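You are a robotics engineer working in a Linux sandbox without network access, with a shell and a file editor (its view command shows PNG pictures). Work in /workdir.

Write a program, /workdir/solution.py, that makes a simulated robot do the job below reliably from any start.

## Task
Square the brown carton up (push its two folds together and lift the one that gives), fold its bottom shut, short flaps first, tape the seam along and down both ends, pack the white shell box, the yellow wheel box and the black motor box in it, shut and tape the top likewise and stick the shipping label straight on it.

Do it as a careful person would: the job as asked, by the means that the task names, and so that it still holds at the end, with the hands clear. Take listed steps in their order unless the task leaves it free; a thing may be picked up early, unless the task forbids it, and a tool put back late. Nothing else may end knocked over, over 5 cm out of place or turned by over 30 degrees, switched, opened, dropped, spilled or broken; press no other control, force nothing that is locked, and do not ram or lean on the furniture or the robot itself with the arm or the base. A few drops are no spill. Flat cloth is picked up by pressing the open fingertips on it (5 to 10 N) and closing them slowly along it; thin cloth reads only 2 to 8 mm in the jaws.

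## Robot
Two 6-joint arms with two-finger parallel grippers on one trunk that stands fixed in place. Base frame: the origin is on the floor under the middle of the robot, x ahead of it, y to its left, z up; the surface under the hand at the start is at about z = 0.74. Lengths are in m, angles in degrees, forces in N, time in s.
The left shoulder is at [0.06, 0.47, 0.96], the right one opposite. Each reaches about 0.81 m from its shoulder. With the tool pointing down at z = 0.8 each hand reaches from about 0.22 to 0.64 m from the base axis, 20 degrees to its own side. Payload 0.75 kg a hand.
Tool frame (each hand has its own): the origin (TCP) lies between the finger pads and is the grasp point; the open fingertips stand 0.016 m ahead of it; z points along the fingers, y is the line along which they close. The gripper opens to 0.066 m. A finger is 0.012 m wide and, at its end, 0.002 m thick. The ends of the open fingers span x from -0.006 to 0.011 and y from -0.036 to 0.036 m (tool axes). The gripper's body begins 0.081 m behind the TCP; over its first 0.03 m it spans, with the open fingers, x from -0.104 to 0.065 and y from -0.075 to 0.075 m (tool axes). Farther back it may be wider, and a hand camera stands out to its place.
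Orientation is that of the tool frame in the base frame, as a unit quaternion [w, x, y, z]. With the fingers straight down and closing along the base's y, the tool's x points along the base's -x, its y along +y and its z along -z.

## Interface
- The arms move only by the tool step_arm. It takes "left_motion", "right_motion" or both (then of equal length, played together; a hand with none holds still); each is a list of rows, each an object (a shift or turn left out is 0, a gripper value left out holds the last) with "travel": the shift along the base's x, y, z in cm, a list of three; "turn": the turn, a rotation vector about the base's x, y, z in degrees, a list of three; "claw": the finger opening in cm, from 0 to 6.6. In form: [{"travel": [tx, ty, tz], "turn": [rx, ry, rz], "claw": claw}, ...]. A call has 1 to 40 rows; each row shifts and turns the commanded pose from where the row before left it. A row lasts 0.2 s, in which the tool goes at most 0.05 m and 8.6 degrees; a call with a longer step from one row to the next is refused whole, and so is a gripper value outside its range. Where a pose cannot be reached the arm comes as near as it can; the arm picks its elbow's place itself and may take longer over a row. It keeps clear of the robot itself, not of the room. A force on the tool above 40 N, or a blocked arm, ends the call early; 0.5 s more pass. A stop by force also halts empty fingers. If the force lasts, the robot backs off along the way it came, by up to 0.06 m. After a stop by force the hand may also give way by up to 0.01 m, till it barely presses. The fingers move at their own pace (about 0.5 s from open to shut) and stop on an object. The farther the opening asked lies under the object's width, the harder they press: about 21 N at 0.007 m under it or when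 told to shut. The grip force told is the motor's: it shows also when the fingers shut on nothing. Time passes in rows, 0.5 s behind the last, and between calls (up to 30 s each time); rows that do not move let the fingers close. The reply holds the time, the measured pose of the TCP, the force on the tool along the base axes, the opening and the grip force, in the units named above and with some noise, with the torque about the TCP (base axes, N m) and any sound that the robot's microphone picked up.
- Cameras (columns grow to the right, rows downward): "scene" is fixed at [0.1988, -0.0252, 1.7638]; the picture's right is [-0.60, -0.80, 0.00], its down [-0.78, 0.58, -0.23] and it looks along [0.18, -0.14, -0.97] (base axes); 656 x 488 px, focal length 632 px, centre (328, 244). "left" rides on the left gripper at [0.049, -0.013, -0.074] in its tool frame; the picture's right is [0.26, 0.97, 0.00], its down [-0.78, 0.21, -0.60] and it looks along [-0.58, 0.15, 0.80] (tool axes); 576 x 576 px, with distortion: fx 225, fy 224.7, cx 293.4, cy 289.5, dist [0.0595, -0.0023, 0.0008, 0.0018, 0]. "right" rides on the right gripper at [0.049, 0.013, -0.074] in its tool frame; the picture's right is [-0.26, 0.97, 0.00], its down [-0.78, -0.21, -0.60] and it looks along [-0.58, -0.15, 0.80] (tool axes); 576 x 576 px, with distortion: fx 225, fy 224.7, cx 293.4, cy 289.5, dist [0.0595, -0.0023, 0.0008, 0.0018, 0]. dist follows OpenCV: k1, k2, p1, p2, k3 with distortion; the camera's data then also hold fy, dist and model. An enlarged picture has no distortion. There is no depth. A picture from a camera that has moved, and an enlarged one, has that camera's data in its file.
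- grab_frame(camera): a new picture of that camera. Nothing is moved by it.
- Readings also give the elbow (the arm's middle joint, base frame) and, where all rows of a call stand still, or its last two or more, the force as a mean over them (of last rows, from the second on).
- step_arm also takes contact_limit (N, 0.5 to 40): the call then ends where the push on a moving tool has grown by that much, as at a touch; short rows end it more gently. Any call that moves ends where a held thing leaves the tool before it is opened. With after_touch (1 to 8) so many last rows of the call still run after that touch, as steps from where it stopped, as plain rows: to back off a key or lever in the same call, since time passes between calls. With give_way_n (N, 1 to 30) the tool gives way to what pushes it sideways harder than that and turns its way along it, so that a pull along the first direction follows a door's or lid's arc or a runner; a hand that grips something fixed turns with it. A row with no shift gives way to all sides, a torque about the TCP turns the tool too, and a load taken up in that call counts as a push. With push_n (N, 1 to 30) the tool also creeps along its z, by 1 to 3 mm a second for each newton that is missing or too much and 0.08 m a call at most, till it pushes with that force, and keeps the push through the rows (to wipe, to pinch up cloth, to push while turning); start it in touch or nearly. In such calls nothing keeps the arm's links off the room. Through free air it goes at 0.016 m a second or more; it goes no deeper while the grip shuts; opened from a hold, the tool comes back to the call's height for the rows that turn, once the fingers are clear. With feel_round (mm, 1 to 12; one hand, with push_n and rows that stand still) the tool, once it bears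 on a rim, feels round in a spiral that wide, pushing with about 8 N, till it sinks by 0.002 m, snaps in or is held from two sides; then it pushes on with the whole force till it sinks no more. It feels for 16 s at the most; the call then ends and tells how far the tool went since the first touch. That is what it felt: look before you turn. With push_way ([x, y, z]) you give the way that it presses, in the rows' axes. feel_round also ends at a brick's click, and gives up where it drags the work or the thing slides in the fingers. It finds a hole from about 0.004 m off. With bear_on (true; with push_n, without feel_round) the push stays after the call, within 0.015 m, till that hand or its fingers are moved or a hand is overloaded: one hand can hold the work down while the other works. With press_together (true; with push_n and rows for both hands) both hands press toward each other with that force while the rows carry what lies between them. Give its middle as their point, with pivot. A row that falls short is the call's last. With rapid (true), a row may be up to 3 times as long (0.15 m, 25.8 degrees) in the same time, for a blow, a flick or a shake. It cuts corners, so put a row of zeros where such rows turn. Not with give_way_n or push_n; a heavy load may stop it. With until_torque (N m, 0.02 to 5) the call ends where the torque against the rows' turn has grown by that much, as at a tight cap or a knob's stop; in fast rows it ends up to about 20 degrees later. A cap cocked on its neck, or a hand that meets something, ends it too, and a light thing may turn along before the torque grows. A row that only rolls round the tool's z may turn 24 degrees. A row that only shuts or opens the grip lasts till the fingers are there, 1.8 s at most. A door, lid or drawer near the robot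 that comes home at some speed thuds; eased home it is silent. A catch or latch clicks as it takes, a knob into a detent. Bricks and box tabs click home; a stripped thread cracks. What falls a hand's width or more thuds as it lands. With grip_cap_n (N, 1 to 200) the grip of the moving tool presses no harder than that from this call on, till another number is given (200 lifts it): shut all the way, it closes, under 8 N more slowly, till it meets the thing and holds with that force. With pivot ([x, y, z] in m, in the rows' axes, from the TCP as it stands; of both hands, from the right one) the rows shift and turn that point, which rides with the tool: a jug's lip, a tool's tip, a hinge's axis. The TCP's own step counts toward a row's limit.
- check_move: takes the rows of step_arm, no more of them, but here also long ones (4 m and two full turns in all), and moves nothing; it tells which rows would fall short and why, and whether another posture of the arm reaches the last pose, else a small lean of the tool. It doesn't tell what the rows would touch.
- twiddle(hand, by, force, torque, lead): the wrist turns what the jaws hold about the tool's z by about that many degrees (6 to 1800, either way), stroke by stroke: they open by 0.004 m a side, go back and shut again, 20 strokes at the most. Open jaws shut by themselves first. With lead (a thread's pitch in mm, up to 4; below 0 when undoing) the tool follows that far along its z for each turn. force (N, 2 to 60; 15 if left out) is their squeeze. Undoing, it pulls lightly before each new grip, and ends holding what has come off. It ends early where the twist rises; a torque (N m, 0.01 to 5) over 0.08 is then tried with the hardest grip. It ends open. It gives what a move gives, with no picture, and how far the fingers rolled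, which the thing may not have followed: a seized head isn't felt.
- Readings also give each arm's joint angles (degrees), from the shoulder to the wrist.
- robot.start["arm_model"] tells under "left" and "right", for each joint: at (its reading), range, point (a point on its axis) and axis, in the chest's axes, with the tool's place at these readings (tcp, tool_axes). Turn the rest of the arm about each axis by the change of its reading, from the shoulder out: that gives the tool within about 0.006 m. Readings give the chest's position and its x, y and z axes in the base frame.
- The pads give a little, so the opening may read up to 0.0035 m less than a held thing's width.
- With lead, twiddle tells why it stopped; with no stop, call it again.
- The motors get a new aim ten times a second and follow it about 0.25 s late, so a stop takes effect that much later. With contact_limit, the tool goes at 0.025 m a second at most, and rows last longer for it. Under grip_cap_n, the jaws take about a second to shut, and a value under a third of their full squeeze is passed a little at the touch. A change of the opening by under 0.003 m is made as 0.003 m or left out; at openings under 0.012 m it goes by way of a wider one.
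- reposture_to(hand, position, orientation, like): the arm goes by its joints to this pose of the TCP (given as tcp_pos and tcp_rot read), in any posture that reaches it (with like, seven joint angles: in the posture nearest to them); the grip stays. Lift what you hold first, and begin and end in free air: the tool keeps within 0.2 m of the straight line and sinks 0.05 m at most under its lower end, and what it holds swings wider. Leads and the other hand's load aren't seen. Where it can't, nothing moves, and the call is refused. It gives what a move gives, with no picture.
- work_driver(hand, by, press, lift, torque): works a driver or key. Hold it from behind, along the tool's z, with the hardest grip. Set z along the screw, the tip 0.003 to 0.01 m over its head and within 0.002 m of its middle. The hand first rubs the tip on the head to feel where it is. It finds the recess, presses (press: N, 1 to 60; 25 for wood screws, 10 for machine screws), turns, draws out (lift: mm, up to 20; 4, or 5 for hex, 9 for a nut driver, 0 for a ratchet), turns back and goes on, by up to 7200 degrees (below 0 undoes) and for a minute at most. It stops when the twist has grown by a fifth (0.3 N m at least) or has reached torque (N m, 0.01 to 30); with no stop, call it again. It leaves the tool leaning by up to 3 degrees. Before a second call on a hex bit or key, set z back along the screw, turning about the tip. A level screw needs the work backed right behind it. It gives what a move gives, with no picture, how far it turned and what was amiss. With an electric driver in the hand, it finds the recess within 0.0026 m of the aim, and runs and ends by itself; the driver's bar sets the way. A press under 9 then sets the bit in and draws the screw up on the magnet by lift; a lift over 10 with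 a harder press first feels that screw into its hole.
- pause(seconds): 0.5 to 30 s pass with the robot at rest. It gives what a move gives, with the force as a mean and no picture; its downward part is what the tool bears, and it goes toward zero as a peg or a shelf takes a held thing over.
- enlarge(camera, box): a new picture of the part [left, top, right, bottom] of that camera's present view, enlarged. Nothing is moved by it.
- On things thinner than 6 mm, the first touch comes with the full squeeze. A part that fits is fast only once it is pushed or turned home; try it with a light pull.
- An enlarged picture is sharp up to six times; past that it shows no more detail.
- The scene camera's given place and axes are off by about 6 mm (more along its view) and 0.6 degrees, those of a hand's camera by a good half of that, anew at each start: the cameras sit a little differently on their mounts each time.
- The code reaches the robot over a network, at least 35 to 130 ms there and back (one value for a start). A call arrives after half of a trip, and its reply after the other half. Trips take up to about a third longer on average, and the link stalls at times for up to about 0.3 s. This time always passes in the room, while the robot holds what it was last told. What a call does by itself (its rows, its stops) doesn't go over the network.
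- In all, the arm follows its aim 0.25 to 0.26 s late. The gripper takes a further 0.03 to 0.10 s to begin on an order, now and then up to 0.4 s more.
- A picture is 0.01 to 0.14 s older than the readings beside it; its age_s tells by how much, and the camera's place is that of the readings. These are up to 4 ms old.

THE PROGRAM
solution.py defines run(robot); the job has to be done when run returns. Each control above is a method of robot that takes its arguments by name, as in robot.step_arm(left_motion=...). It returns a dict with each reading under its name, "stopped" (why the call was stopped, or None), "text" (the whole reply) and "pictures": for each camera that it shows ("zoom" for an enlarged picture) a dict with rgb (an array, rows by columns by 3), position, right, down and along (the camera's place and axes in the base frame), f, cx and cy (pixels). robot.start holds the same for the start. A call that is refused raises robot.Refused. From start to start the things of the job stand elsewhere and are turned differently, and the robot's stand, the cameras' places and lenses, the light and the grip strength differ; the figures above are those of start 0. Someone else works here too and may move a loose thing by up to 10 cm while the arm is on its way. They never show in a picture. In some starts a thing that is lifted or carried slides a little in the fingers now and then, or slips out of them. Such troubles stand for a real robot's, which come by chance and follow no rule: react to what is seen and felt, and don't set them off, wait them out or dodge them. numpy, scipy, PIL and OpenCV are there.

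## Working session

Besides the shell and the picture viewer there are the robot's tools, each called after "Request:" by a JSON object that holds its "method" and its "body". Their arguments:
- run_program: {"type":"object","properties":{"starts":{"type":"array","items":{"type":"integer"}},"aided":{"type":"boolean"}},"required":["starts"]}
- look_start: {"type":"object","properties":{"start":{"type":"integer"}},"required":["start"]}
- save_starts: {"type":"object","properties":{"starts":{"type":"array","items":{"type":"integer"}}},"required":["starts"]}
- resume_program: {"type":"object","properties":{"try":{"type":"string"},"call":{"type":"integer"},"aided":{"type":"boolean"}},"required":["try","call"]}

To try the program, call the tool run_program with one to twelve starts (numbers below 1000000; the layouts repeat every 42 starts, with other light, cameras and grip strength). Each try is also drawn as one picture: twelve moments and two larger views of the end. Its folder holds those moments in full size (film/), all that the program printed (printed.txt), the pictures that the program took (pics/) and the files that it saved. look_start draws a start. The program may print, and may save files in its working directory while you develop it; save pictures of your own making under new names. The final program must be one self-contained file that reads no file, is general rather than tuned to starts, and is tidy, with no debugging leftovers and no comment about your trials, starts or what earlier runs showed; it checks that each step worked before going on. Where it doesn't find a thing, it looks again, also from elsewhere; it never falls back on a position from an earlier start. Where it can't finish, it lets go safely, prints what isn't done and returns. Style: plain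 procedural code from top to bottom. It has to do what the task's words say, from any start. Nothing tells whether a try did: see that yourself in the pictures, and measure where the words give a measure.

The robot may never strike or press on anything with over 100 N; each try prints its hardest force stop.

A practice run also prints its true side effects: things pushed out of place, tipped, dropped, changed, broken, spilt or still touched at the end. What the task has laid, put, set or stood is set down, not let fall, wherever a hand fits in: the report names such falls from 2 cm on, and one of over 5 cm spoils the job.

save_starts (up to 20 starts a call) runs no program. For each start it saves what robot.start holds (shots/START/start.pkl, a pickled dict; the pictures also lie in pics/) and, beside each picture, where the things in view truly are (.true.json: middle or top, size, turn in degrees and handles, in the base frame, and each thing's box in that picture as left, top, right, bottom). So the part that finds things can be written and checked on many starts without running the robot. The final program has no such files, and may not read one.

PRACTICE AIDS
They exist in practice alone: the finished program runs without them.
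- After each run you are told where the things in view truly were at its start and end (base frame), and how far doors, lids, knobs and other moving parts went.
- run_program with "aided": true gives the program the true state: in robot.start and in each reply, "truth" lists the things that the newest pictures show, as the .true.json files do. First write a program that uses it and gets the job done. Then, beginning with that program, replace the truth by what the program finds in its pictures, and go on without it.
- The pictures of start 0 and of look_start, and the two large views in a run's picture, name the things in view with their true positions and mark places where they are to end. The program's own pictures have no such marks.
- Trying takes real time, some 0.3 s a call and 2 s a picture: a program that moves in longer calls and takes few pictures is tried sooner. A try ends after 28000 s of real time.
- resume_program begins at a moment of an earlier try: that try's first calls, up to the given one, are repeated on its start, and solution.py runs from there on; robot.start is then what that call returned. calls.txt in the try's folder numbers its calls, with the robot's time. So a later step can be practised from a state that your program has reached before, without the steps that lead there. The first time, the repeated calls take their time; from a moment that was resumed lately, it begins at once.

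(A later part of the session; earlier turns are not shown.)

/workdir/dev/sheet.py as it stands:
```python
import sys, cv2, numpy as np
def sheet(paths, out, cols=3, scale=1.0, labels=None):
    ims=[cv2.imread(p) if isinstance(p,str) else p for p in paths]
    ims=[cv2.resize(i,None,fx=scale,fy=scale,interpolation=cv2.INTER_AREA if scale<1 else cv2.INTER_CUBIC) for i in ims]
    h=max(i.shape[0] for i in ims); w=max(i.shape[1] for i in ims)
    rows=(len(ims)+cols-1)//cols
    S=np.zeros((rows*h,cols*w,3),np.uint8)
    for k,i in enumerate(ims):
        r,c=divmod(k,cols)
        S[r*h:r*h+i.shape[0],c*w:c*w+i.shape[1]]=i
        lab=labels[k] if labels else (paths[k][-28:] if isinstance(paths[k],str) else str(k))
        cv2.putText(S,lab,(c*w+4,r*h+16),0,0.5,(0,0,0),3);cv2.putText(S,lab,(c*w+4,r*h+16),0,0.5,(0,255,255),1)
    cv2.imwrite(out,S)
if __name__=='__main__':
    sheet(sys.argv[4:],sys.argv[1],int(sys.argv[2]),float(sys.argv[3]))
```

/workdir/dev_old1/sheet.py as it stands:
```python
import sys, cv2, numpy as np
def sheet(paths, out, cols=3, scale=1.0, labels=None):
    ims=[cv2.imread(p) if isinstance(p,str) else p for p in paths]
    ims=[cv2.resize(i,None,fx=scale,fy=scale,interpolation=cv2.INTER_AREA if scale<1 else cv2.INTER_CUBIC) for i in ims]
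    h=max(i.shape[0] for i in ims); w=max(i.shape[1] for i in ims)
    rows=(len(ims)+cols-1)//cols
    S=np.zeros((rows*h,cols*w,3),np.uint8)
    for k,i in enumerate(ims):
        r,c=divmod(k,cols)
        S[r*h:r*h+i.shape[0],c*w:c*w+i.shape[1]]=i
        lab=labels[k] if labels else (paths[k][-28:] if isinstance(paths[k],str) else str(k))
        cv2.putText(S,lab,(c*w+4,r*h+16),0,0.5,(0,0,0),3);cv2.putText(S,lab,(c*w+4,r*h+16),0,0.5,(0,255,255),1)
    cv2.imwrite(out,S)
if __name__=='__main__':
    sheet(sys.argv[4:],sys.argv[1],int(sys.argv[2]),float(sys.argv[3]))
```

```bash
cd /workdir && cat dev/close.py dev/tape.py dev/flip.py dev/pack.py dev/label.py
```

```text
LENGTH, WIDTH = 0.1118, 0.0768  # from the carton's middle to its end walls and to its side walls


def fingertip(tip, R, side, width):
    """The tool pose that puts the tip of the finger on the given side at a point."""
    outward = R[:, 1] * np.sign(R[:, 1] @ side)
    return np.asarray(tip) - 0.016 * R[:, 2] - (width / 2 + 0.001) * outward, R, width


def leaning(out, tilt, camera):
    """Fingers one behind the other along out, the hand leaning outward, its camera on the given side."""
    z = -out * math.sin(math.radians(tilt)) - UP * math.cos(math.radians(tilt))
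    R = tool_axes(z, out)
    return R if R[:, 0] @ camera > 0 else tool_axes(z, -out)


def flap_way(hinge, out, R, width, angles, radius=0.058, lead=0.006):
    """Poses in which the outer finger's pad folds a flap in by these angles."""
    way = []
    for angle in angles:
        s, c = math.sin(math.radians(angle)), math.cos(math.radians(angle))
        depth = lead * np.clip(angle / 25, 0, 1) - 0.002
        way.append(fingertip(hinge + radius * (UP * c - out * s) - depth * (UP * s + out * c), R, out, width))
    return way


def lifted(place, by):
    return (place[0] + by, *place[1:])


def crease_short_flaps(rim, seam):
    """Folds both short flaps in at once, so that their pushes cancel; they spring back halfway."""
    out = {"left": -seam, "right": seam}
    R = {hand: leaning(out[hand], tilt, -across(out[hand])) for hand, tilt in (("left", 36), ("right", 20))}

    def way(hand, *angles):
        return flap_way(rim + LENGTH * out[hand] + 0.01 * across(out[hand]) - 0.004 * UP, out[hand], R[hand], 0.04, angles)

    travel({hand: lifted(way(hand, -14)[0], 0.035 * UP) for hand in HANDS}, rim[2] + 0.13)
    follow({hand: way(hand, -14, 0, 15, 30, 45, 60, 75, 90, 100) for hand in HANDS}, speed=0.08)
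    settle(*HANDS)
    untrim(*HANDS)
    follow({hand: [lifted(place, 0.004 * UP) for place in way(hand, 80, 60, 45)]
            + [lifted(way(hand, 45)[0], 0.05 * UP + 0.02 * out[hand])] for hand in HANDS})


def straddling(hand, rim, seam, angle, gap, aside, roll, width=0.066):
    """One fingertip on this hand's short flap, at that flap's angle; the other outside a long flap."""
    inward = seam if hand == "left" else -seam
    reach, height = 0.038 * sin(angle) - gap * cos(angle), 0.038 * cos(angle) + gap * sin(angle)
    tip = rim + (reach - LENGTH) * inward + aside * across(inward) + height * UP
    return fingertip(tip, slant(bearing(inward), 50, roll), -UP, width)


def catch_short_flaps(rim, seam):
    """Holds the short flaps down and rolls the hands, so that their other fingers bring the long flaps in over them."""
    def ways(*stages):
        return {hand: [straddling(hand, rim, seam, *stage) for stage in stages] for hand in HANDS}

    swing({hand: lifted(way[0], 0.03 * UP) for hand, way in ways((50, 0.06, 0.037, 15)).items()})
    follow(ways((50, 0.03, 0.037, 15), (50, 0.008, 0.025, 15), (65, 0, 0.024, 18)), speed=0.1)
    lead(ways((80, 0, 0.024, 22), (90, 0, 0.024, 30), (90, 0, 0.024, 38)), speed=0.08)
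    rolls = ((48, 0.066), (58, 0.066), (68, 0.066), (77, 0.064), (85, 0.058), (86, 0.054))
    return lead(ways(*[(90, 0, 0.024, *roll) for roll in rolls]), speed=0.05, spin=25)


def draw_out(hand, rim, seam):
    inward = seam if hand == "left" else -seam
    place = straddling(hand, rim, seam, 90, 0.007, 0.022, 68)
    untrim(hand)
    if hand == "right":
        S["trim"]["left"] = S["trim"]["left"] * [0.2, 0.2, 1] - 0.004 * UP
        follow({"right": [place], "left": [S["aim"]["left"]]})
    away = fingertip(rim - 0.128 * inward + 0.022 * across(inward) + 0.1 * UP, slant(bearing(inward), 25, 68), -UP, 0.066)
    follow({hand: [place, lifted(place, 0.03 * UP - 0.055 * inward), away]}, speed=0.1)


def fold_long_flap(hand, rim, seam):
    """Folds the long flap on this hand's side down, and goes on pressing it."""
    out = across(seam) if hand == "left" else -across(seam)
    R, shifted, width, sink = {"left": (slant(bearing(seam) - 50, 42), -0.03, 0.066, 0.04),
                               "right": (slant(bearing(seam) + 130, 38), 0.0, 0.004, 0.015)}[hand]

    def at(angle, gap=0.0):
        tip = (rim + shifted * seam + WIDTH * out + 0.002 * UP + 0.056 * (UP * cos(angle) - out * sin(angle))
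               + (gap + 0.002) * (out * cos(angle) + UP * sin(angle)))
        return fingertip(tip, R, out, width)

    swing({hand: lifted(at(20, 0.025), 0.05 * UP)})
    follow({hand: [at(20, 0.02), at(20, 0.005)]})
    stopped = lead({hand: [at(angle) for angle in (30, 45, 60, 75, 90)]}, speed=0.06, gain=0.6)
    S["trim"][hand] = -sink * UP
    return stopped or follow({hand: [at(90)]})


ROLLER = np.array([0.2354, -0.033, 0.0])  # from the handle's middle, in the gun's axes: along, left and up as it lies
GUN_WEIGHT = 4.5 * UP, np.array([0.115, 0.015, 0.0])


def gun_hold(handle, along):
    """Where the right hand grips the lying gun, turned a little where its wrist would be at its end."""
    p = level(handle + 0.048 * along, TABLE + 0.023)
    toward = max(bearing(along), bearing(p - SHOULDER["right"]) + 11.5)
    return p, slant(toward + 180, 0)


def gun_arc(p, R, angles):
    """Poses in which the handle is raised while the head stays on the table."""
    return [(p + 0.195 * (sin(angle) * UP + (1 - cos(angle)) * R[:, 0]), R) for angle in angles]


def gun_turning(p, R):
    return level(p + 0.06 * R[:, 0], 1.08)


def take_gun(handle, along):
    """Lifts the gun with a light grip, so that it swings down in the jaws till its butt bears on the hand."""
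    p, R = gun_hold(handle, along)
    reach("right", p + 0.05 * UP, R)
    go("right", p, speed=0.08)
    if abs(grip("right", 0.0, grip_cap_n=12) - 0.0235) > 0.005:
        grip("right", 0.05, grip_cap_n=200)
        shift("right", 0.1 * UP)
        return False
    way = gun_arc(p, R, (15, 30, 42, 50, 60))
    follow({"right": way + [lifted(way[-1], 0.04 * UP)]}, speed=0.08)
    if grip("right", 0.0, grip_cap_n=200) < 0.018:
        return False
    go("right", gun_turning(p, R))
    swing({"right": (gun_turning(p, R), rot(UP, 180) @ R)})
    return True


def return_gun(handle, along):
    p, R = gun_hold(handle, along)
    way = gun_arc(p + 0.002 * UP, R, (60, 50, 42, 30, 15, 0))
    untrim("right")
    swing({"right": (gun_turning(p, R), rot(UP, 180) @ R)})
    swing({"right": (gun_turning(p, R), R)})
    follow({"right": [lifted(way[0], 0.04 * UP), way[0], way[1]]}, speed=0.1)
    grip("right", 0.0, grip_cap_n=12)
    follow({"right": way[2:]}, speed=0.06)
    grip("right", 0.045, grip_cap_n=200)
    shift("right", 0.1 * UP)


def roller_place(rim, seam):
    """Where the gun's roller is: along the seam, beside it and above it."""
    p, R = pose("right")
    handle, axes = S["gun"]
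    return (p + R @ (handle + axes @ ROLLER) - rim) @ np.column_stack([seam, across(seam), UP])


def rolling(rim, seam, x, height, pitch, push=(0, 0), aside=0.0):
    """The pose to aim at, so that the roller stands at a place and pushes along the seam and upward."""
    handle, axes = S["gun"]
    side, roller = across(seam), handle + axes @ ROLLER
    head = -sin(pitch) * seam - cos(pitch) * UP
    R = np.column_stack([head, np.cross(head, side), -side]) @ axes.T
    return exerting("right", rim + x * seam + aside * side + height * UP - R @ roller, R,
                    (GUN_WEIGHT[0], handle + axes @ GUN_WEIGHT[1]), (push[0] * seam + push[1] * UP, roller))


def lay_tape(rim, seam):
    """Rolls a strip up the far wall, along the seam and down the near wall, while the left hand holds the flaps."""
    side = across(seam)

    def roll(*stages):
        stopped = follow({"right": [rolling(rim, seam, *stage) for stage in stages]}, speed=0.06)
        gl("%.0f,%.0f" % (1000 * stages[-1][0], 1000 * stages[-1][1]))
        return stopped

    def flattest(x, height, *pitches):
        return next((pitch for pitch in pitches if ease("right", *rolling(rim, seam, x, height, pitch)) > 0.5), pitches[-1])

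    def steer():
        see_gun()
        S["trim"]["right"] = S["trim"]["right"] - 0.7 * side * roller_place(rim, seam)[1]

    swing({"right": rolling(rim, seam, 0.17, 0.0, 20, aside=-0.05)})
    see_gun()
    untrim("right")
    far, near = flattest(0.14, -0.02, 42, 38, 34, 30), flattest(-0.135, -0.02, -62, -58, -54, -50)
    go("right", *rolling(rim, seam, 0.142, -0.05, far))
    steer()
    roll((0.128, -0.05, far), (0.125, -0.05, far, (-3, 0)), (0.125, -0.05, far, (-6, 0)))
    roll((0.125, -0.006, far, (-6, 0)))
    wall = roller_place(rim, seam)[0]
    for height in (0.008, 0.015, 0.022, 0.029):
        roll((0.123, height, far, (-6, 0)))
        if roller_place(rim, seam)[0] < wall - 0.008:
            break
    roll((0.108, 0.02, far - 5, (-3, 0)))
    roll((0.098, 0.02, 25, (-2, -1)))
    roll((0.092, 0.017, 10, (-1, -3)))
    roll((0.088, 0.014, 0, (0, -7)))
    roll((0.084, 0.014, -10, (0, -12)))
    for x in (0.065, 0.045):
        steer()
        roll((x, 0.014, -10, (0, -12)))
    untrim("left")
    follow({"left": [lifted(S["aim"]["left"], 0.025 * UP), lifted(S["aim"]["left"], 0.04 * UP + 0.07 * side + 0.02 * seam)]})
    for x, pitch in ((0.01, -12), (-0.03, -12), (-0.07, -12), (-0.097, -25)):
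        steer()
        roll((x, 0.014, pitch, (0, -12)))
    R = slant(bearing(seam) - 50, 58)
    tip = rim + 0.015 * seam + 0.054 * side + 0.002 * UP
    follow({"left": [(*pushing("left", tip + 0.03 * UP + 0.04 * side, R, 0 * UP), 0.004),
                     pushing("left", tip + 0.02 * UP, R, 0 * UP), pushing("left", tip, R, 0 * UP), pushing("left", tip, R, -13 * UP)]})
    steer()
    roll((-0.106, 0.014, -32, (0, -8)), (-0.114, 0.013, -35, (0, -7)))
    for x, height in ((-0.121, 0.008), (-0.125, 0.001), (-0.127, -0.006), (-0.129, -0.012)):
        steer()
        if roller_place(rim, seam)[2] < -0.003:
            break
        roll((x, height, -40, (0, -4)))
    for stage in ((-0.127, -0.011, near), (-0.125, -0.011, near, (2, 0))):
        roll(stage)
        for _ in range(2):
            _, aside, height = roller_place(rim, seam)
            if abs(height + 0.011) > 0.003:
                S["trim"]["right"] = S["trim"]["right"] - 0.8 * UP * (height + 0.011) - 0.7 * side * aside
                roll(stage)
    roll((-0.125, -0.012, near, (4, 0)), (-0.125, -0.014, near, (6, 0)))
    for height in (-0.03, -0.052):
        S["trim"]["right"] = S["trim"]["right"] - 0.7 * side * (roller_place(rim, seam)[1] - 0.003)
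        roll((-0.125, height, near, (6, 0)))
    mark("down")
    see_gun()
    untrim("right")
    roll((-0.14, -0.055, near + 7), (-0.16, -0.05, -30), (-0.18, -0.03, -20))
    roll((-0.18, 0.07, -20))
    roll((-0.1, 0.1, 0, (0, 0), -0.12))
    untrim("left")
    follow({"left": [pushing("left", tip + 0.06 * UP + 0.03 * side, R, 0 * UP)]})


def clasping(axle, seam, gap=0.0, squeeze=0.0):
    """Both hands with the flats of their shut fingertips on the carton's end walls."""
    return {hand: pushing(hand, axle + (0.115 + gap) * out, leaning(out, 43, across(seam)), -squeeze * out + 0.5 * UP)
            for hand, out in zip(HANDS, (-seam, seam))}


def both(*stages):
    return {hand: [stage[hand] for stage in stages] for hand in HANDS}


def clasp(axle, seam):
    travel({hand: (*place, 0.0) for hand, place in clasping(axle + 0.02 * UP, seam, 0.03).items()}, 1.02)
    swing(clasping(axle, seam, 0.012))
    follow(both(clasping(axle, seam, 0, 3), clasping(axle, seam, 0, 10)), speed=0.04)


def unclasp(axle, seam):
    follow(both(clasping(axle, seam), clasping(axle, seam, 0.02), clasping(axle + 0.1 * UP, seam, 0.03)))


def lay_over(middle, seam):
    """Lifts the near side of the carton, so that it tips away from the robot, and lays it on its side."""
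    axle, goal, turned = level(middle - 0.04 * across(seam), TABLE + 0.122), np.array([0.385, -0.11, 0]), heading(-55)
    clasp(axle, seam)
    follow(both(*[clasping(axle + ahead * across(seam) + up * UP, seam, 0, 10) for ahead, up in ((0.012, 0.028), (0.03, 0.06))]),
           speed=0.03)
    turns = [clasping(level(axle + (goal - axle) * share, TABLE + 0.18), unit(seam + (turned - seam) * share), 0, 10)
             for share in (0.33, 0.67, 1)]
    follow(both(*turns, clasping(level(goal, TABLE + 0.114), turned, 0, 10)), speed=0.05, spin=15)
    unclasp(level(goal, TABLE + 0.119), turned)


FLOOR = TABLE + 0.008  # of the upright carton
BERTHS = {"black": (0.057, 0.03, 14), "yellow": (-0.043, 0.033, 14), "white": (0.0, -0.023, -8)}  # along, aside, lean


def astride(rim, seam, finger, *stages):
    """Both hands astride the long flaps, with the tip of the outer (1) or inner (-1) finger so far out and up from the crease."""
    ways = {}
    for hand, out, R in (("left", across(seam), slant(bearing(seam), 32)), ("right", -across(seam), slant(bearing(-seam), 30, 180))):
        ways[hand] = [fingertip(rim - 0.025 * seam + (WIDTH + aside) * out + up * UP, R, finger * out, width) for aside, up, width in stages]
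    return ways


def spread_flaps(rim, seam):
    """Bends both long flaps outward at once, to make room for the hand."""
    def arc(*angles):
        return astride(rim, seam, -1, *[(0.06 * sin(angle), 0.06 * cos(angle), 0.044) for angle in angles])

    travel({hand: lifted(way[0], 0.035 * UP) for hand, way in arc(-12).items()}, rim[2] + 0.13)
    follow(arc(-12, 0, 20, 40, 60, 80, 100), speed=0.08)
    follow({hand: way + [lifted(way[-1], 0.06 * UP)] for hand, way in arc(70, 45, 30).items()})


def raise_flaps(rim, seam):
    """Brings the long flaps upright again."""
    def ways(*stages):
        return astride(rim, seam, 1, *stages)

    travel({hand: way[0] for hand, way in ways((0.076, 0.09, 0.066)).items()}, rim[2] + 0.13)
    follow(ways((0.076, 0.033, 0.066), (0.05, 0.043, 0.06), (0.028, 0.054, 0.048), (0.005, 0.06, 0.036)), speed=0.08)
    lead(ways(*[(-0.014, 0.06, 0.03)] * 3), speed=0.08)
    untrim(*HANDS)
    follow(ways((0.014, 0.062, 0.03), (0.014, 0.12, 0.03)))


def boards(rim, seam, spread):
    """The walls and top flaps of the open carton, thickened outward."""
    parts = []
    for out, half, length, angle in ((seam, LENGTH, 0.15, -3), (-seam, LENGTH, 0.15, -3),
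                                     (across(seam), WIDTH, 0.22, spread), (-across(seam), WIDTH, 0.22, spread)):
        wall = np.column_stack([across(out), -out, UP])
        flap = rot(across(out), angle) @ wall
        parts += [solid(rim + half * out + axes @ [0, -0.03, up], axes, (length, 0.0635, height))
                  for axes, up, height in ((wall, -0.05, 0.1), (flap, 0.038, 0.076))]
    return parts


def berths(name, rim, seam):
    """How a box is to land in the carton, either way round; it leans a little, which keeps the hand off the side wall."""
    along, aside, lean = BERTHS[name]
    size = BOX_SIZES[name]
    centre = level(rim + along * seam + aside * across(seam), FLOOR + (size[2] * cos(lean) + size[1] * abs(sin(lean))) / 2)
    return [solid(centre, rot(seam, lean) @ rot(UP, bearing(seam) + turn), size) for turn in (0, 180)]


def pitched(pitch, forward):
    """The fingers point forward and down, one above the other."""
    return tool_axes(forward * cos(pitch) - UP * sin(pitch), forward * sin(pitch) + UP * cos(pitch))
```

```bash
cd /workdir && cat dev/dbg.py dev/stubs.py dev/gundbg.py dev/drv.py dev/x.py
```

```text
np.set_printoptions(precision=3, suppress=True, linewidth=200)
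CAM_IN_TOOL = {"left": (np.array([0.049, -0.013, -0.074]), np.array([[0.26, 0.97, 0], [-0.78, 0.21, -0.6], [-0.58, 0.15, 0.8]])),
               "right": (np.array([0.049, 0.013, -0.074]), np.array([[-0.26, 0.97, 0], [-0.78, -0.21, -0.6], [-0.58, -0.15, 0.8]]))}


def dbg_cam(camera):
    if camera == "scene":
        if "scene_cam" not in S:
            pics = S["robot"].start.get("pictures", {})
            S["scene_cam"] = pics["scene"] if "scene" in pics else picture("scene")
        return S["scene_cam"], (656, 488)
    p, R = pose(camera)
    c, A = CAM_IN_TOOL[camera]
    return dict(position=p + R @ c, right=R @ A[0], down=R @ A[1], along=R @ A[2], f=225., cx=293., cy=289., dist=[.0595, -.0023, 0, 0, 0]), (576, 576)


def zoom_at(camera, point, size):
    pic, (w, h) = dbg_cam(camera)
    c = project(pic, point)
    half = size / 2 * pic["f"] / np.dot(np.asarray(point) - pic["position"], pic["along"])
    hx, hy = min(half * w / h, w / 2), min(half, h / 2)
    c = np.clip(c, [hx, hy], [w - hx, h - hy])
    box = [int(c[0] - hx), int(c[1] - hy), int(c[0] + hx), int(c[1] + hy)]
    return note(S["robot"].enlarge(camera=camera, box=box))["pictures"]["zoom"]


SHIFT=np.array([-0.005,0,0])
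def T(name):
    for t in S.get("truth", []):
        if t["name"] == name:
            t=dict(t)
            for k in ("centre","handles","pivot"):
                if k in t: t[k]=np.array(t[k])+SHIFT
            S.setdefault("seen", {})[name] = t
            return t
    return S.get("seen", {}).get(name)


def show(tag="", hands=HANDS):
    out = "%-14s t=%.1f" % (tag, S["last"]["t"])
    for h in hands:
        p, R = pose(h)
        a, A = S["aim"][h]
        out += " | %s p=%s e=%s r=%s F=%s o=%.4f" % (h[0], p, np.round((p - a) * 1000).astype(int), np.round(rotvec(R @ A.T), 1), np.round(force(h), 1), opening(h))
    print(out, S["last"]["stopped"] or "")


def carton_state(tag=""):
    out = []
    for t in S.get("truth", []):
        n = t["name"]
        if n == "brown carton":
            out.insert(0, "c=%s yaw=%s tilt=%s" % (t["centre"], t["yaw"], t["tilt"]))
        elif n.startswith("brown carton") and "now" in t:
            w = n.split()[2:]
            out.append("%s=%.1f" % ("".join(x[0] for x in w[:2]) if w[1] != "wall" else w[0][0] + "W", t["now"]))
    print("   ", tag, " ".join(out[:1] + sorted(out[1:])))


def sd(x): return math.sin(math.radians(x))
def cd(x): return math.cos(math.radians(x))
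def P(name): return np.array(T("brown carton " + name)["centre"])
def A_(name):
    t = T("brown carton " + name)
    return t["now"] if t else None


import pickle, glob, copy, os, sys
LOG = []


class Counted:
    def __init__(self, robot):
        self._r = robot
        self.start = robot.start
        self.Refused = robot.Refused
        self.n = 0

    def snap(self):
        if "last" in S and "aim" in S:
            keep = {k: v for k, v in S.items() if k not in ("robot", "last", "truth", "scene_cam")}
            LOG.append((self.n, S["last"]["t"], np.r_[S["last"]["left_tcp_pos"], S["last"]["right_tcp_pos"]], pickle.dumps(keep)))

    def __getattr__(self, name):
        f = getattr(self._r, name)
        def call(**kw):
            self.snap()
            r = f(**kw)
            self.n += 1
            text = r.get("text", "") if isinstance(r, dict) else str(r)
            open("texts.txt", "a").write("--- %d %s\n%s\n" % (self.n, name, text))
            if name not in ("grab_frame", "enlarge", "check_move"):
                odd = [l for l in text.splitlines() if not l.startswith(("t:", "left_", "right_", "chest", "truth", "stops so", "left joints", "right joints"))]
                if odd:
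                    print("  !! call", self.n, " / ".join(odd)[:220])
            return r
        return call


def mark(name):
    print("## MARK", name, "call", S["robot"].n, "t=%.1f" % S["last"]["t"])


def run(robot):
    r = Counted(robot)
    begin(r)
    t = robot.start["t"]
    if t > 0.5:
        here = np.r_[robot.start["left_tcp_pos"], robot.start["right_tcp_pos"]]
        best = None
        for f in glob.glob("/workdir/runs/*/aims.pkl"):
            for n, tt, pp, keep in pickle.load(open(f, "rb")):
                d = abs(tt - t) + 100 * np.linalg.norm(pp - here)
                if best is None or d < best[0] - 1e-9 or (d < best[0] + 1e-9 and f == best[3]):
                    best = (d, n, keep, f)
        if best and best[0] < 1.0:
            old = pickle.loads(best[2])
            if "told" not in old:
                old["told"] = old.pop("aim")
            S.update(old)
            for t in S.get("things",{}).values():
                if "axes" not in t: t["axes"]=rot(UP,t["yaw"])
            if "errors" not in old:
                S["errors"]=pickle.load(open("/workdir/dev/out/cal31.pkl","rb"))[1]
                for h in HANDS:
                    q=solve_arm(h,*S["aim"][h],flipped(h)); S["aim"][h]=arm_pose(h,q+S["errors"][h][6:])
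                    if S["bent"][h] is not None: S["bent"][h]=S["bent"][h]+S["errors"][h][6:]
            r.n = globals().get("RESUME", best[1])
            print("restored", best[3][14:17], "call", best[1])
        else:
            print("no saved aim")
    try:
        body()
    finally:
        r.snap()
        pickle.dump(LOG, open("aims.pkl", "wb")); pickle.dump(VIEWS, open("views.pkl", "wb"))
        print("## END call", r.n)


def tube():
    """Standing carton from the truth: middle of the footprint, long-wall direction a, b, wall angle."""
    c = T("brown carton")
    a = rot(UP, c["yaw"])[:, 0]
    b = np.cross(UP, a)
    th = 90.0
    for t in S["truth"]:
        if t["name"].endswith(" wall") and "now" in t:
            th = 180 - t["now"] if "back" in t["name"] else t["now"]
    m = np.array(c["centre"]) + 0.0018 * b + 0.075 * (a * cd(th) + b * sd(th))
    m[2] = 0.0
    return m, a, b, th


def st(t,hands=HANDS):
    print("%-9s"%t," ".join("%s e=%s F=%s"%(h[0],(miss(h)*1000).round().astype(int),force(h).round().astype(int)) for h in hands),end="")
    c=T("brown carton")
    if c is None: print(); return
    out=["c=%.3f,%.3f,%.3f y=%.0f t=%.0f"%(*c["centre"],c["yaw"],c["tilt"])]
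    for n in FLAPS_SHOWN:
        f=T("brown carton "+n)
        if f and "now" in f and any(t["name"]==f["name"] for t in S["truth"]): out.append("%s=%.0f"%("".join(w[0] for w in n.split()[:2]),f["now"]))
    print(" |"," ".join(out))
FLAPS_SHOWN=["left wall","left bottom flap","right bottom flap","front bottom flap","back bottom flap"]

def see(name):
    for cam in ("scene","right","left",None):
        if any(t["name"]==name for t in S.get("truth",[])): return True
        if cam: raw_view(cam)
    return False

VIEWS=[]
_raw_view=raw_view
def raw_view(camera,box=None):
    v=_raw_view(camera,box)
    pic=dict(v["pic"]); pic["rgb"]=cv2.imencode(".png",pic["rgb"])[1]
    VIEWS.append(dict(call=S["robot"].n,tag=S.get("tag"),view={**v,"pic":pic},truth=copy.deepcopy(S.get("truth")),errors=S["errors"],last={k:x for k,x in S["last"].items() if k not in ("pictures","truth","text")}))
    return v

TRUE_NAMES={"white":"white shell box","yellow":"yellow wheel box","black":"black motor box","feeder":"label feeder","gun":"red tape gun"}
def look_for(name,cams=("scene","right","left")):
    for cam in cams:
        raw_view(cam)
        if any(t["name"]==name for t in S["truth"]): return T(name)
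    return None
def find_box(name,hand):
    t=look_for(TRUE_NAMES[name],(hand,"scene"))
    if t is None: return None
    yaw=t["yaw"]; old=S["things"].get(name)
    if old is not None and heading(yaw)@old["axes"][:,0]<0: yaw+=180
    S["things"][name]=solid(t["centre"],rot(UP,yaw),BOX_SIZES[name])
    return S["things"][name]
def dev_calibrate():
    key="%.4f_%.4f_%.4f"%tuple(S["robot"].start["left_tcp_pos"]); f="/workdir/dev/out/calcache/%s.pkl"%key
    if os.path.exists(f): S["errors"]=pickle.load(open(f,"rb"))["errors"]; print("cached cal",key)
    else:
        views,doubt=calibrate(); raw_view("scene"); pickle.dump(dict(errors=S["errors"],views=views,doubt=doubt,truth=S["truth"]),open("cal_%s.pkl"%key,"wb"))
    for h in HANDS: S["aim"][h]=pose(h); S["bent"][h]=None
    rest(*HANDS)
    for h in HANDS: reposture(h,*REST[h])
def dev_survey():
    S["things"]={}
    for cam in ("scene","left","right"):
        raw_view(cam)
        for k,n in TRUE_NAMES.items():
            if any(t["name"]==n for t in S["truth"]):
                t=T(n); size=BOX_SIZES.get(k,{"feeder":np.array([0.12,0.17,0.08]),"gun":np.array([0.32,0.13,0.06])}.get(k))
                S["things"][k]=solid(t["centre"],rot(UP,t["yaw"]),size)
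    print("survey",list(S["things"]))
def find_flat():
    for cam in ("scene","right","left"):
        raw_view(cam); names=[t["name"] for t in S["truth"]]
        if "brown carton" in names:
            t=T("brown carton"); a=heading(t["yaw"]); return level(np.array(t["centre"])+0.075*a,TABLE),a
        if all("brown carton back "+n in names for n in ("wall","top flap","bottom flap")):
            a=-across(unit(level(P("back top flap")-P("back bottom flap"),0))); return level(P("back wall")-0.075*a,TABLE),a
def theta():
    raw_view("scene")
    for t in S["truth"]:
        if t["name"].endswith(" wall") and "now" in t and "front" not in t["name"]: return 180-t["now"] if "back" in t["name"] else t["now"]
def parts():
    got={}
    for cam in ("scene","right","left"):
        raw_view(cam)
        for t in S["truth"]:
            if t["name"].startswith("brown carton"): got[t["name"][13:]]=T(t["name"])
        if "back wall" in got and ("left wall" in got or "right wall" in got) or "" in got and cam!="x": break
    return got
def find_lying():
    g=parts(); th=180-g["back wall"]["now"]
    a=-across(unit(level(np.array(g["back top flap"]["centre"])-g["back bottom flap"]["centre"],0)))
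    return level(g["back wall"]["centre"]-(0.11+0.15*cos(th))*a-0.002*a,TABLE),a,th
def find_carton(z):
    """rim middle and seam from the flaps' hinges"""
    for cams in (("scene",),("right","left")):
        H={}
        for cam in cams:
            raw_view(cam)
            for t in S["truth"]:
                w=t["name"].split()
                if t["name"].endswith("flap") and abs(t["pivot"][2]-z)<0.03: H[w[2]]=T(t["name"])
        if len(H)>=2 or H and cams!=("scene",): break
    ms=[];Xs=[]
    for k,t in H.items():
        ax=unit(level(t["axis"],0)); X=ax if k in ("front","back") else across(ax); X=X*np.sign(X@heading(SEAM)); Xs.append((k,X))
    X=unit(sum(x for k,x in Xs if k in ("front","back"))) if any(k in ("front","back") for k,x in Xs) else Xs[0][1]
    for k,t in H.items():
        ax=unit(level(t["axis"],0)); n=across(ax); n=n*np.sign(n@(np.array(t['centre'])-level(S.get('guess',SPOT),z)))
        c=np.array(t["centre"]); pv=np.array(t["pivot"]); ms.append(pv+ax*((c-pv)@ax)-n*(0.0768 if k in ("front","back") else 0.1118))
    m=np.mean(ms,0)
    print("   carton %.3f %.3f z=%.3f brg %.1f"%(m[0],m[1],m[2],bearing(X))," ".join("%s=%.0f"%(k[0],t["now"]) for k,t in sorted(H.items())),"th",[t["now"] for t in S["truth"] if t["name"].endswith("left wall") or t["name"].endswith("right wall")],"spread %.4f"%np.ptp(ms,axis=0).max())
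    S['guess']=m; return level(m,z),X
LOCAL={"left wall":(0.1118,0,0),"right wall":(-0.1118,0,0),"back wall":(0,-0.0768,0),"":(0,0.0768,0)}
def carton_pose(cams=("scene","right","left")):
    """middle of the walls and axes (X to the left wall, Z to the bottom) from the truth"""
    for cam in cams:
        raw_view(cam); d={t["name"][13:]:T(t["name"]) for t in S["truth"] if t["name"].startswith("brown carton") and "centre" in t}
        src=[LOCAL[k] for k in LOCAL if k in d]; dst=[d[k]["centre"] for k in LOCAL if k in d]
        for k,t in d.items():
            if k.endswith("flap"):
                side,end=k.split()[:2]; o=np.array(LOCAL["" if side=="front" else side+" wall"]); z=UP if end=="bottom" else -UP
                src.append(o+0.0505*z+0.038*(z*cos(t["now"])-unit(o)*sin(t["now"]))); dst.append(t["centre"])
        if len(src)>=4:
            src=np.array(src,float); dst=np.array(dst); R=Rotation.align_vectors(dst-dst.mean(0),src-src.mean(0))[0].as_matrix()
            return dst.mean(0)-R@src.mean(0),R
    return None,None
def find_gun():
    t=look_for("red tape gun",("right","scene"))
    t=t or T("red tape gun"); return np.array(t["handles"][0]),heading(t["yaw"])
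def gun_truth():
    """handle and axes u, v, w in the tool's frame from the truth (assumes v along the closing direction)"""
    t=T("red tape gun"); p,R=pose("right")
    c=np.array(t["centre"]); h=np.array(t["handles"][0])
    d=unit(c-h); w=unit(np.cross(d,-R[:,1]))
    u=rot(w,-10.7)@d; v=np.cross(w,u)
    return R.T@(h-p), R.T@np.column_stack([u,v,w])
def gun_listed(cams=("right","scene","left")):
    for cam in cams:
        raw_view(cam)
        if any(t["name"]=="red tape gun" for t in S["truth"]): return True
def see_gun():
    S["tag"]="gun"
    if gun_listed(): S["gun"]=gun_truth()
    else: print("gun not seen")
    S["tag"]=None
def gl(tag):
    if not any(t["name"]=="red tape gun" for t in S["truth"]): print(tag,"gun not listed"); return
    rim,X=S["frame"]; p,R=pose("right"); h,G=gun_truth(); u=G[:,0]; L=np.column_stack([X,across(X),UP]); c=T("brown carton")
    print("%-8s"%tag,"roll",((p+R@(h+G@ROLLER)-rim)@L*1000).round().astype(int),"est",(roller_place(rim,X)*1000).round().astype(int),"pry %.1f piv %.1f"%(math.degrees(math.asin(u[1])),math.degrees(math.asin(u[2]))),
      "F",(force("right")@L).round().astype(int),"ease %.1f"%ease("right",p,R))
def closing(z):
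    rim,X=find_carton(z)
    crease_short_flaps(rim,X); rim,X=find_carton(z); mark("creased")
    print(catch_short_flaps(rim,X)); find_carton(z)
    for h in ("right","left"):
        draw_out(h,rim,X); rim,X=find_carton(z); print(fold_long_flap(h,rim,X))
    untrim("right"); shift("right",0.07*UP-0.04*across(X)); mark("shut")
def getgun():
    g=S["things"]["gun"]["centre"]; u=heading(7); h=g-0.094*u-0.018*across(u)
    p,R=gun_hold(h,u); travel({"right":(p+0.12*UP,R,0.05)},1.05); h,u=find_gun(); S["gun_home"]=h,u
    print(take_gun(h,u)); see_gun(); mark("gun")
def taping(z):
    rim,X=find_carton(z); S["frame"]=rim,X
    lay_tape(rim,X); mark("taped"); find_carton(z); h,u=S["gun_home"]
    return_gun(h,u); print(h,find_gun()); mark("returned")
    swing({"left":(rim-0.2*X+0.04*across(X)+0.04*UP,slant(bearing(X)-15,50),0.066),"right":(rim+0.14*X-0.13*across(X)+0.05*UP,slant(bearing(X)+130,45),0.066)}); picture("left"); picture("right"); zoom_at("scene",rim,0.35)
RESUME=527
def lab(tag,point,size=0.16,cam="right"):
    zoom_at(cam,point,size); t=[t for t in S["truth"] if t["name"]=="shipping label"]
    rim,X=S["frame"]; L=np.column_stack([X,across(X),UP])
    print(tag,"tip",((tip_of("left")-rim)@L*1000).round(),"o %.4f"%opening("left"),t and (((t[0]["centre"]+SHIFT-rim)@L*1000).round(),round(t[0]["yaw"]+90-bearing(X),1),t[0]["tilt"],t[0]["foot_top_z"]))
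def body():
    rim,X=find_carton(0.841); S["frame"]=rim,X; U=across(X); mid=level(rim+0.04*U,0.8445)
    R=pitched(25,X)
    def at(x,z): return mid+x*X+z*UP-R@TIP,R
    untrim("left")
    swing({"right":(mid-0.17*U+0.03*X+0.04*UP,slant(bearing(U),52),0.066)})
    travel({"left":at(-0.027,0.06)},0.93); lab("over",mid)
    for x,z in ((-0.027,0.045),(-0.034,0.03),(-0.039,0.015),(-0.041,0.004)):
        go("left",*at(x,z),speed=0.03); lab("z %.3f"%z,mid)
    mark("laid")
    grip("left",0.012); lab("open",mid)
    go("left",*at(-0.055,0.008),speed=0.02); lab("back",mid)
    go("left",*at(-0.08,0.012),speed=0.02); lab("back",mid)
```

```bash
cd /workdir && ls runs/093* | head -30; tail -30 runs/093*/solution.py; cat runs/093*/printed.txt | tail -30; cat dev/v.sh
```

```text
aims.pkl
calls.txt
film
film.png
pics
printed.txt
solution.py
texts.txt
views.pkl
    crease_short_flaps(rim,X); rim,X=find_carton(z); mark("creased")
    print(catch_short_flaps(rim,X)); find_carton(z)
    for h in ("right","left"):
        draw_out(h,rim,X); rim,X=find_carton(z); print(fold_long_flap(h,rim,X))
    untrim("right"); shift("right",0.07*UP-0.04*across(X)); mark("shut")
def getgun():
    g=S["things"]["gun"]["centre"]; u=heading(7); h=g-0.094*u-0.018*across(u)
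    p,R=gun_hold(h,u); travel({"right":(p+0.12*UP,R,0.05)},1.05); h,u=find_gun(); S["gun_home"]=h,u
    print(take_gun(h,u)); see_gun(); mark("gun")
def taping(z):
    rim,X=find_carton(z); S["frame"]=rim,X
    lay_tape(rim,X); mark("taped"); find_carton(z); h,u=S["gun_home"]
    return_gun(h,u); print(h,find_gun()); mark("returned")
    swing({"left":(rim-0.2*X+0.04*across(X)+0.04*UP,slant(bearing(X)-15,50),0.066),"right":(rim+0.14*X-0.13*across(X)+0.05*UP,slant(bearing(X)+130,45),0.066)}); picture("left"); picture("right"); zoom_at("scene",rim,0.35)

RESUME=508
def lab(tag,point,size=0.14):
    zoom_at("right",point,size); t=[t for t in S["truth"] if t["name"]=="shipping label"]
    print(tag,"tip",tip_of("left"),"o %.4f"%opening("left"),"F",force("left").round(),t and {k:v for k,v in t[0].items() if k not in("name","box")})
def body():
    t=look_for("shipping label"); a=heading(t["yaw"]+90); e=level(t["centre"]-0.045*a,0.815)
    R=pitched(25,a); p=e+0.011*a-R@TIP
    travel({"left":(p-0.035*a+0.01*UP,R,0.03),"right":(np.array([0.47,-0.07,0.885]),slant(75,45),0.066)},1.02)
    reach("left",p-0.025*a); lab("before",e)
    go("left",p,speed=0.05); settle("left"); lab("in",e); mark("in")
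    grip("left",0.0); lab("pinched",e); mark("pinched")
    for back,up in ((0.003,0.012),(0.012,0.03),(0.025,0.05),(0.04,0.07)):
        go("left",p-back*a+up*UP,speed=0.03); lab("up %.3f"%up,e+0.02*a+0.02*UP,0.17)
    mark("peeled")

restored 092 call 508
before tip [0.472 0.118 0.815] o 0.0300 F [-3.  3.  3.] {'centre': [0.535, 0.117, 0.815], 'size': [0.06, 0.09, 0.0], 'yaw': -91.0, 'tilt': 0, 'foot_top_z': [0.814, 0.816]}
in tip [0.496 0.117 0.814] o 0.0300 F [-2.  5.  1.] {'centre': [0.535, 0.117, 0.815], 'size': [0.06, 0.09, 0.0], 'yaw': -91.0, 'tilt': 0, 'foot_top_z': [0.814, 0.816]}
## MARK in call 517 t=872.0
pinched tip [0.496 0.117 0.816] o 0.0011 F [-5.  5.  4.] {'centre': [0.535, 0.117, 0.816], 'size': [0.06, 0.09, 0.0], 'yaw': -91.0, 'tilt': 0, 'foot_top_z': [0.815, 0.817]}
## MARK pinched call 519 t=873.7
up 0.012 tip [0.494 0.118 0.824] o 0.0002 F [ 3. -5. -2.] {'centre': [0.531, 0.118, 0.825], 'size': [0.06, 0.09, 0.0], 'yaw': -91.0, 'tilt': 19, 'foot_top_z': [0.815, 0.835]}
up 0.030 tip [0.484 0.119 0.838] o 0.0002 F [ 4. -6. -4.] {'centre': [0.521, 0.118, 0.827], 'size': [0.06, 0.09, 0.0], 'yaw': -91.0, 'tilt': 15, 'foot_top_z': [0.815, 0.84]}
up 0.050 tip [0.47  0.119 0.858] o 0.0002 F [ 4. -6. -3.] {'centre': [0.503, 0.118, 0.837], 'size': [0.06, 0.09, 0.0], 'yaw': -91.0, 'tilt': 31, 'foot_top_z': [0.815, 0.859]}
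up 0.070 tip [0.455 0.119 0.878] o 0.0002 F [ 3. -4. -4.] {'centre': [0.487, 0.118, 0.856], 'size': [0.06, 0.09, 0.0], 'yaw': -91.0, 'tilt': 33, 'foot_top_z': [0.833, 0.879]}
## MARK peeled call 527 t=880.1
## END call 527
#!/bin/bash
# v.sh RUN cols scale  sel...   sel: -N = Nth picture from the end of pics/, fNN = film frame
cd /workdir; d=$(ls -d runs/$1_*); cols=$2; sc=$3; shift 3; fs=()
for s in "$@"; do
 if [[ $s == f* ]]; then fs+=($(ls $d/film/${s:1}_*.png)); elif [[ $s == -* ]]; then fs+=($(ls $d/pics/*.png | sort -V | tail -n ${s:1} | head -1)); else fs+=($(ls $d/pics/$s*.png)); fi
done
python3 dev/sheet.py dev/out/a.png $cols $sc "${fs[@]}"
```

```bash
cd /workdir; cat dev/tools.py
```

```text
import sys, json, glob, pickle, os
sys.path.insert(0,'/workdir/dev')
from core import *
from sheet import sheet
np.set_printoptions(precision=4, suppress=True, linewidth=200)
def load(path):
    d=json.load(open(path.replace('.png','.json')))
    pic={k:(np.array(v) if isinstance(v,list) else v) for k,v in d.items()}
    pic['rgb']=cv2.imread(path)[...,::-1].copy()
    return pic
def ortho(pic,x0,x1,y0,y1,z,res=0.001,grid=0.0):
    # up = +x, left = +y
    xs=np.arange(x1,x0,-res); ys=np.arange(y1,y0,-res)
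    P=np.stack(np.broadcast_arrays(xs[:,None],ys[None,:],z),-1)
    uv=project(pic,P).astype(np.float32)
    im=cv2.remap(np.ascontiguousarray(pic['rgb'][...,::-1]),uv[...,0]-0.5,uv[...,1]-0.5,cv2.INTER_LINEAR)
    if grid:
        o=im.copy()
        for x in np.arange(np.ceil(x0/grid)*grid,x1,grid):
            r=int(round((x1-x)/res)); cv2.line(o,(0,r),(im.shape[1],r),(255,0,0),1); cv2.putText(im,'%.2f'%x,(2,r-2),0,0.35,(0,0,0),1);cv2.putText(o,'%.2f'%x,(2,r-2),0,0.35,(0,0,0),1)
        for y in np.arange(np.ceil(y0/grid)*grid,y1,grid):
            c=int(round((y1-y)/res)); cv2.line(o,(c,0),(c,im.shape[0]),(255,0,0),1); cv2.putText(im,'%.2f'%y,(c+2,10),0,0.35,(0,0,0),1);cv2.putText(o,'%.2f'%y,(c+2,10),0,0.35,(0,0,0),1)
        im=cv2.addWeighted(im,0.7,o,0.3,0)
    return im
def truth(s):
    T={}
    for c in ['scene','left','right']:
        for t in json.load(open(f'/workdir/shots/{s}/pics/000_{c}.true.json'))['things']: T[t['name']]=t
    return T
def start(s): return pickle.load(open(f'/workdir/shots/{s}/start.pkl','rb'))
```

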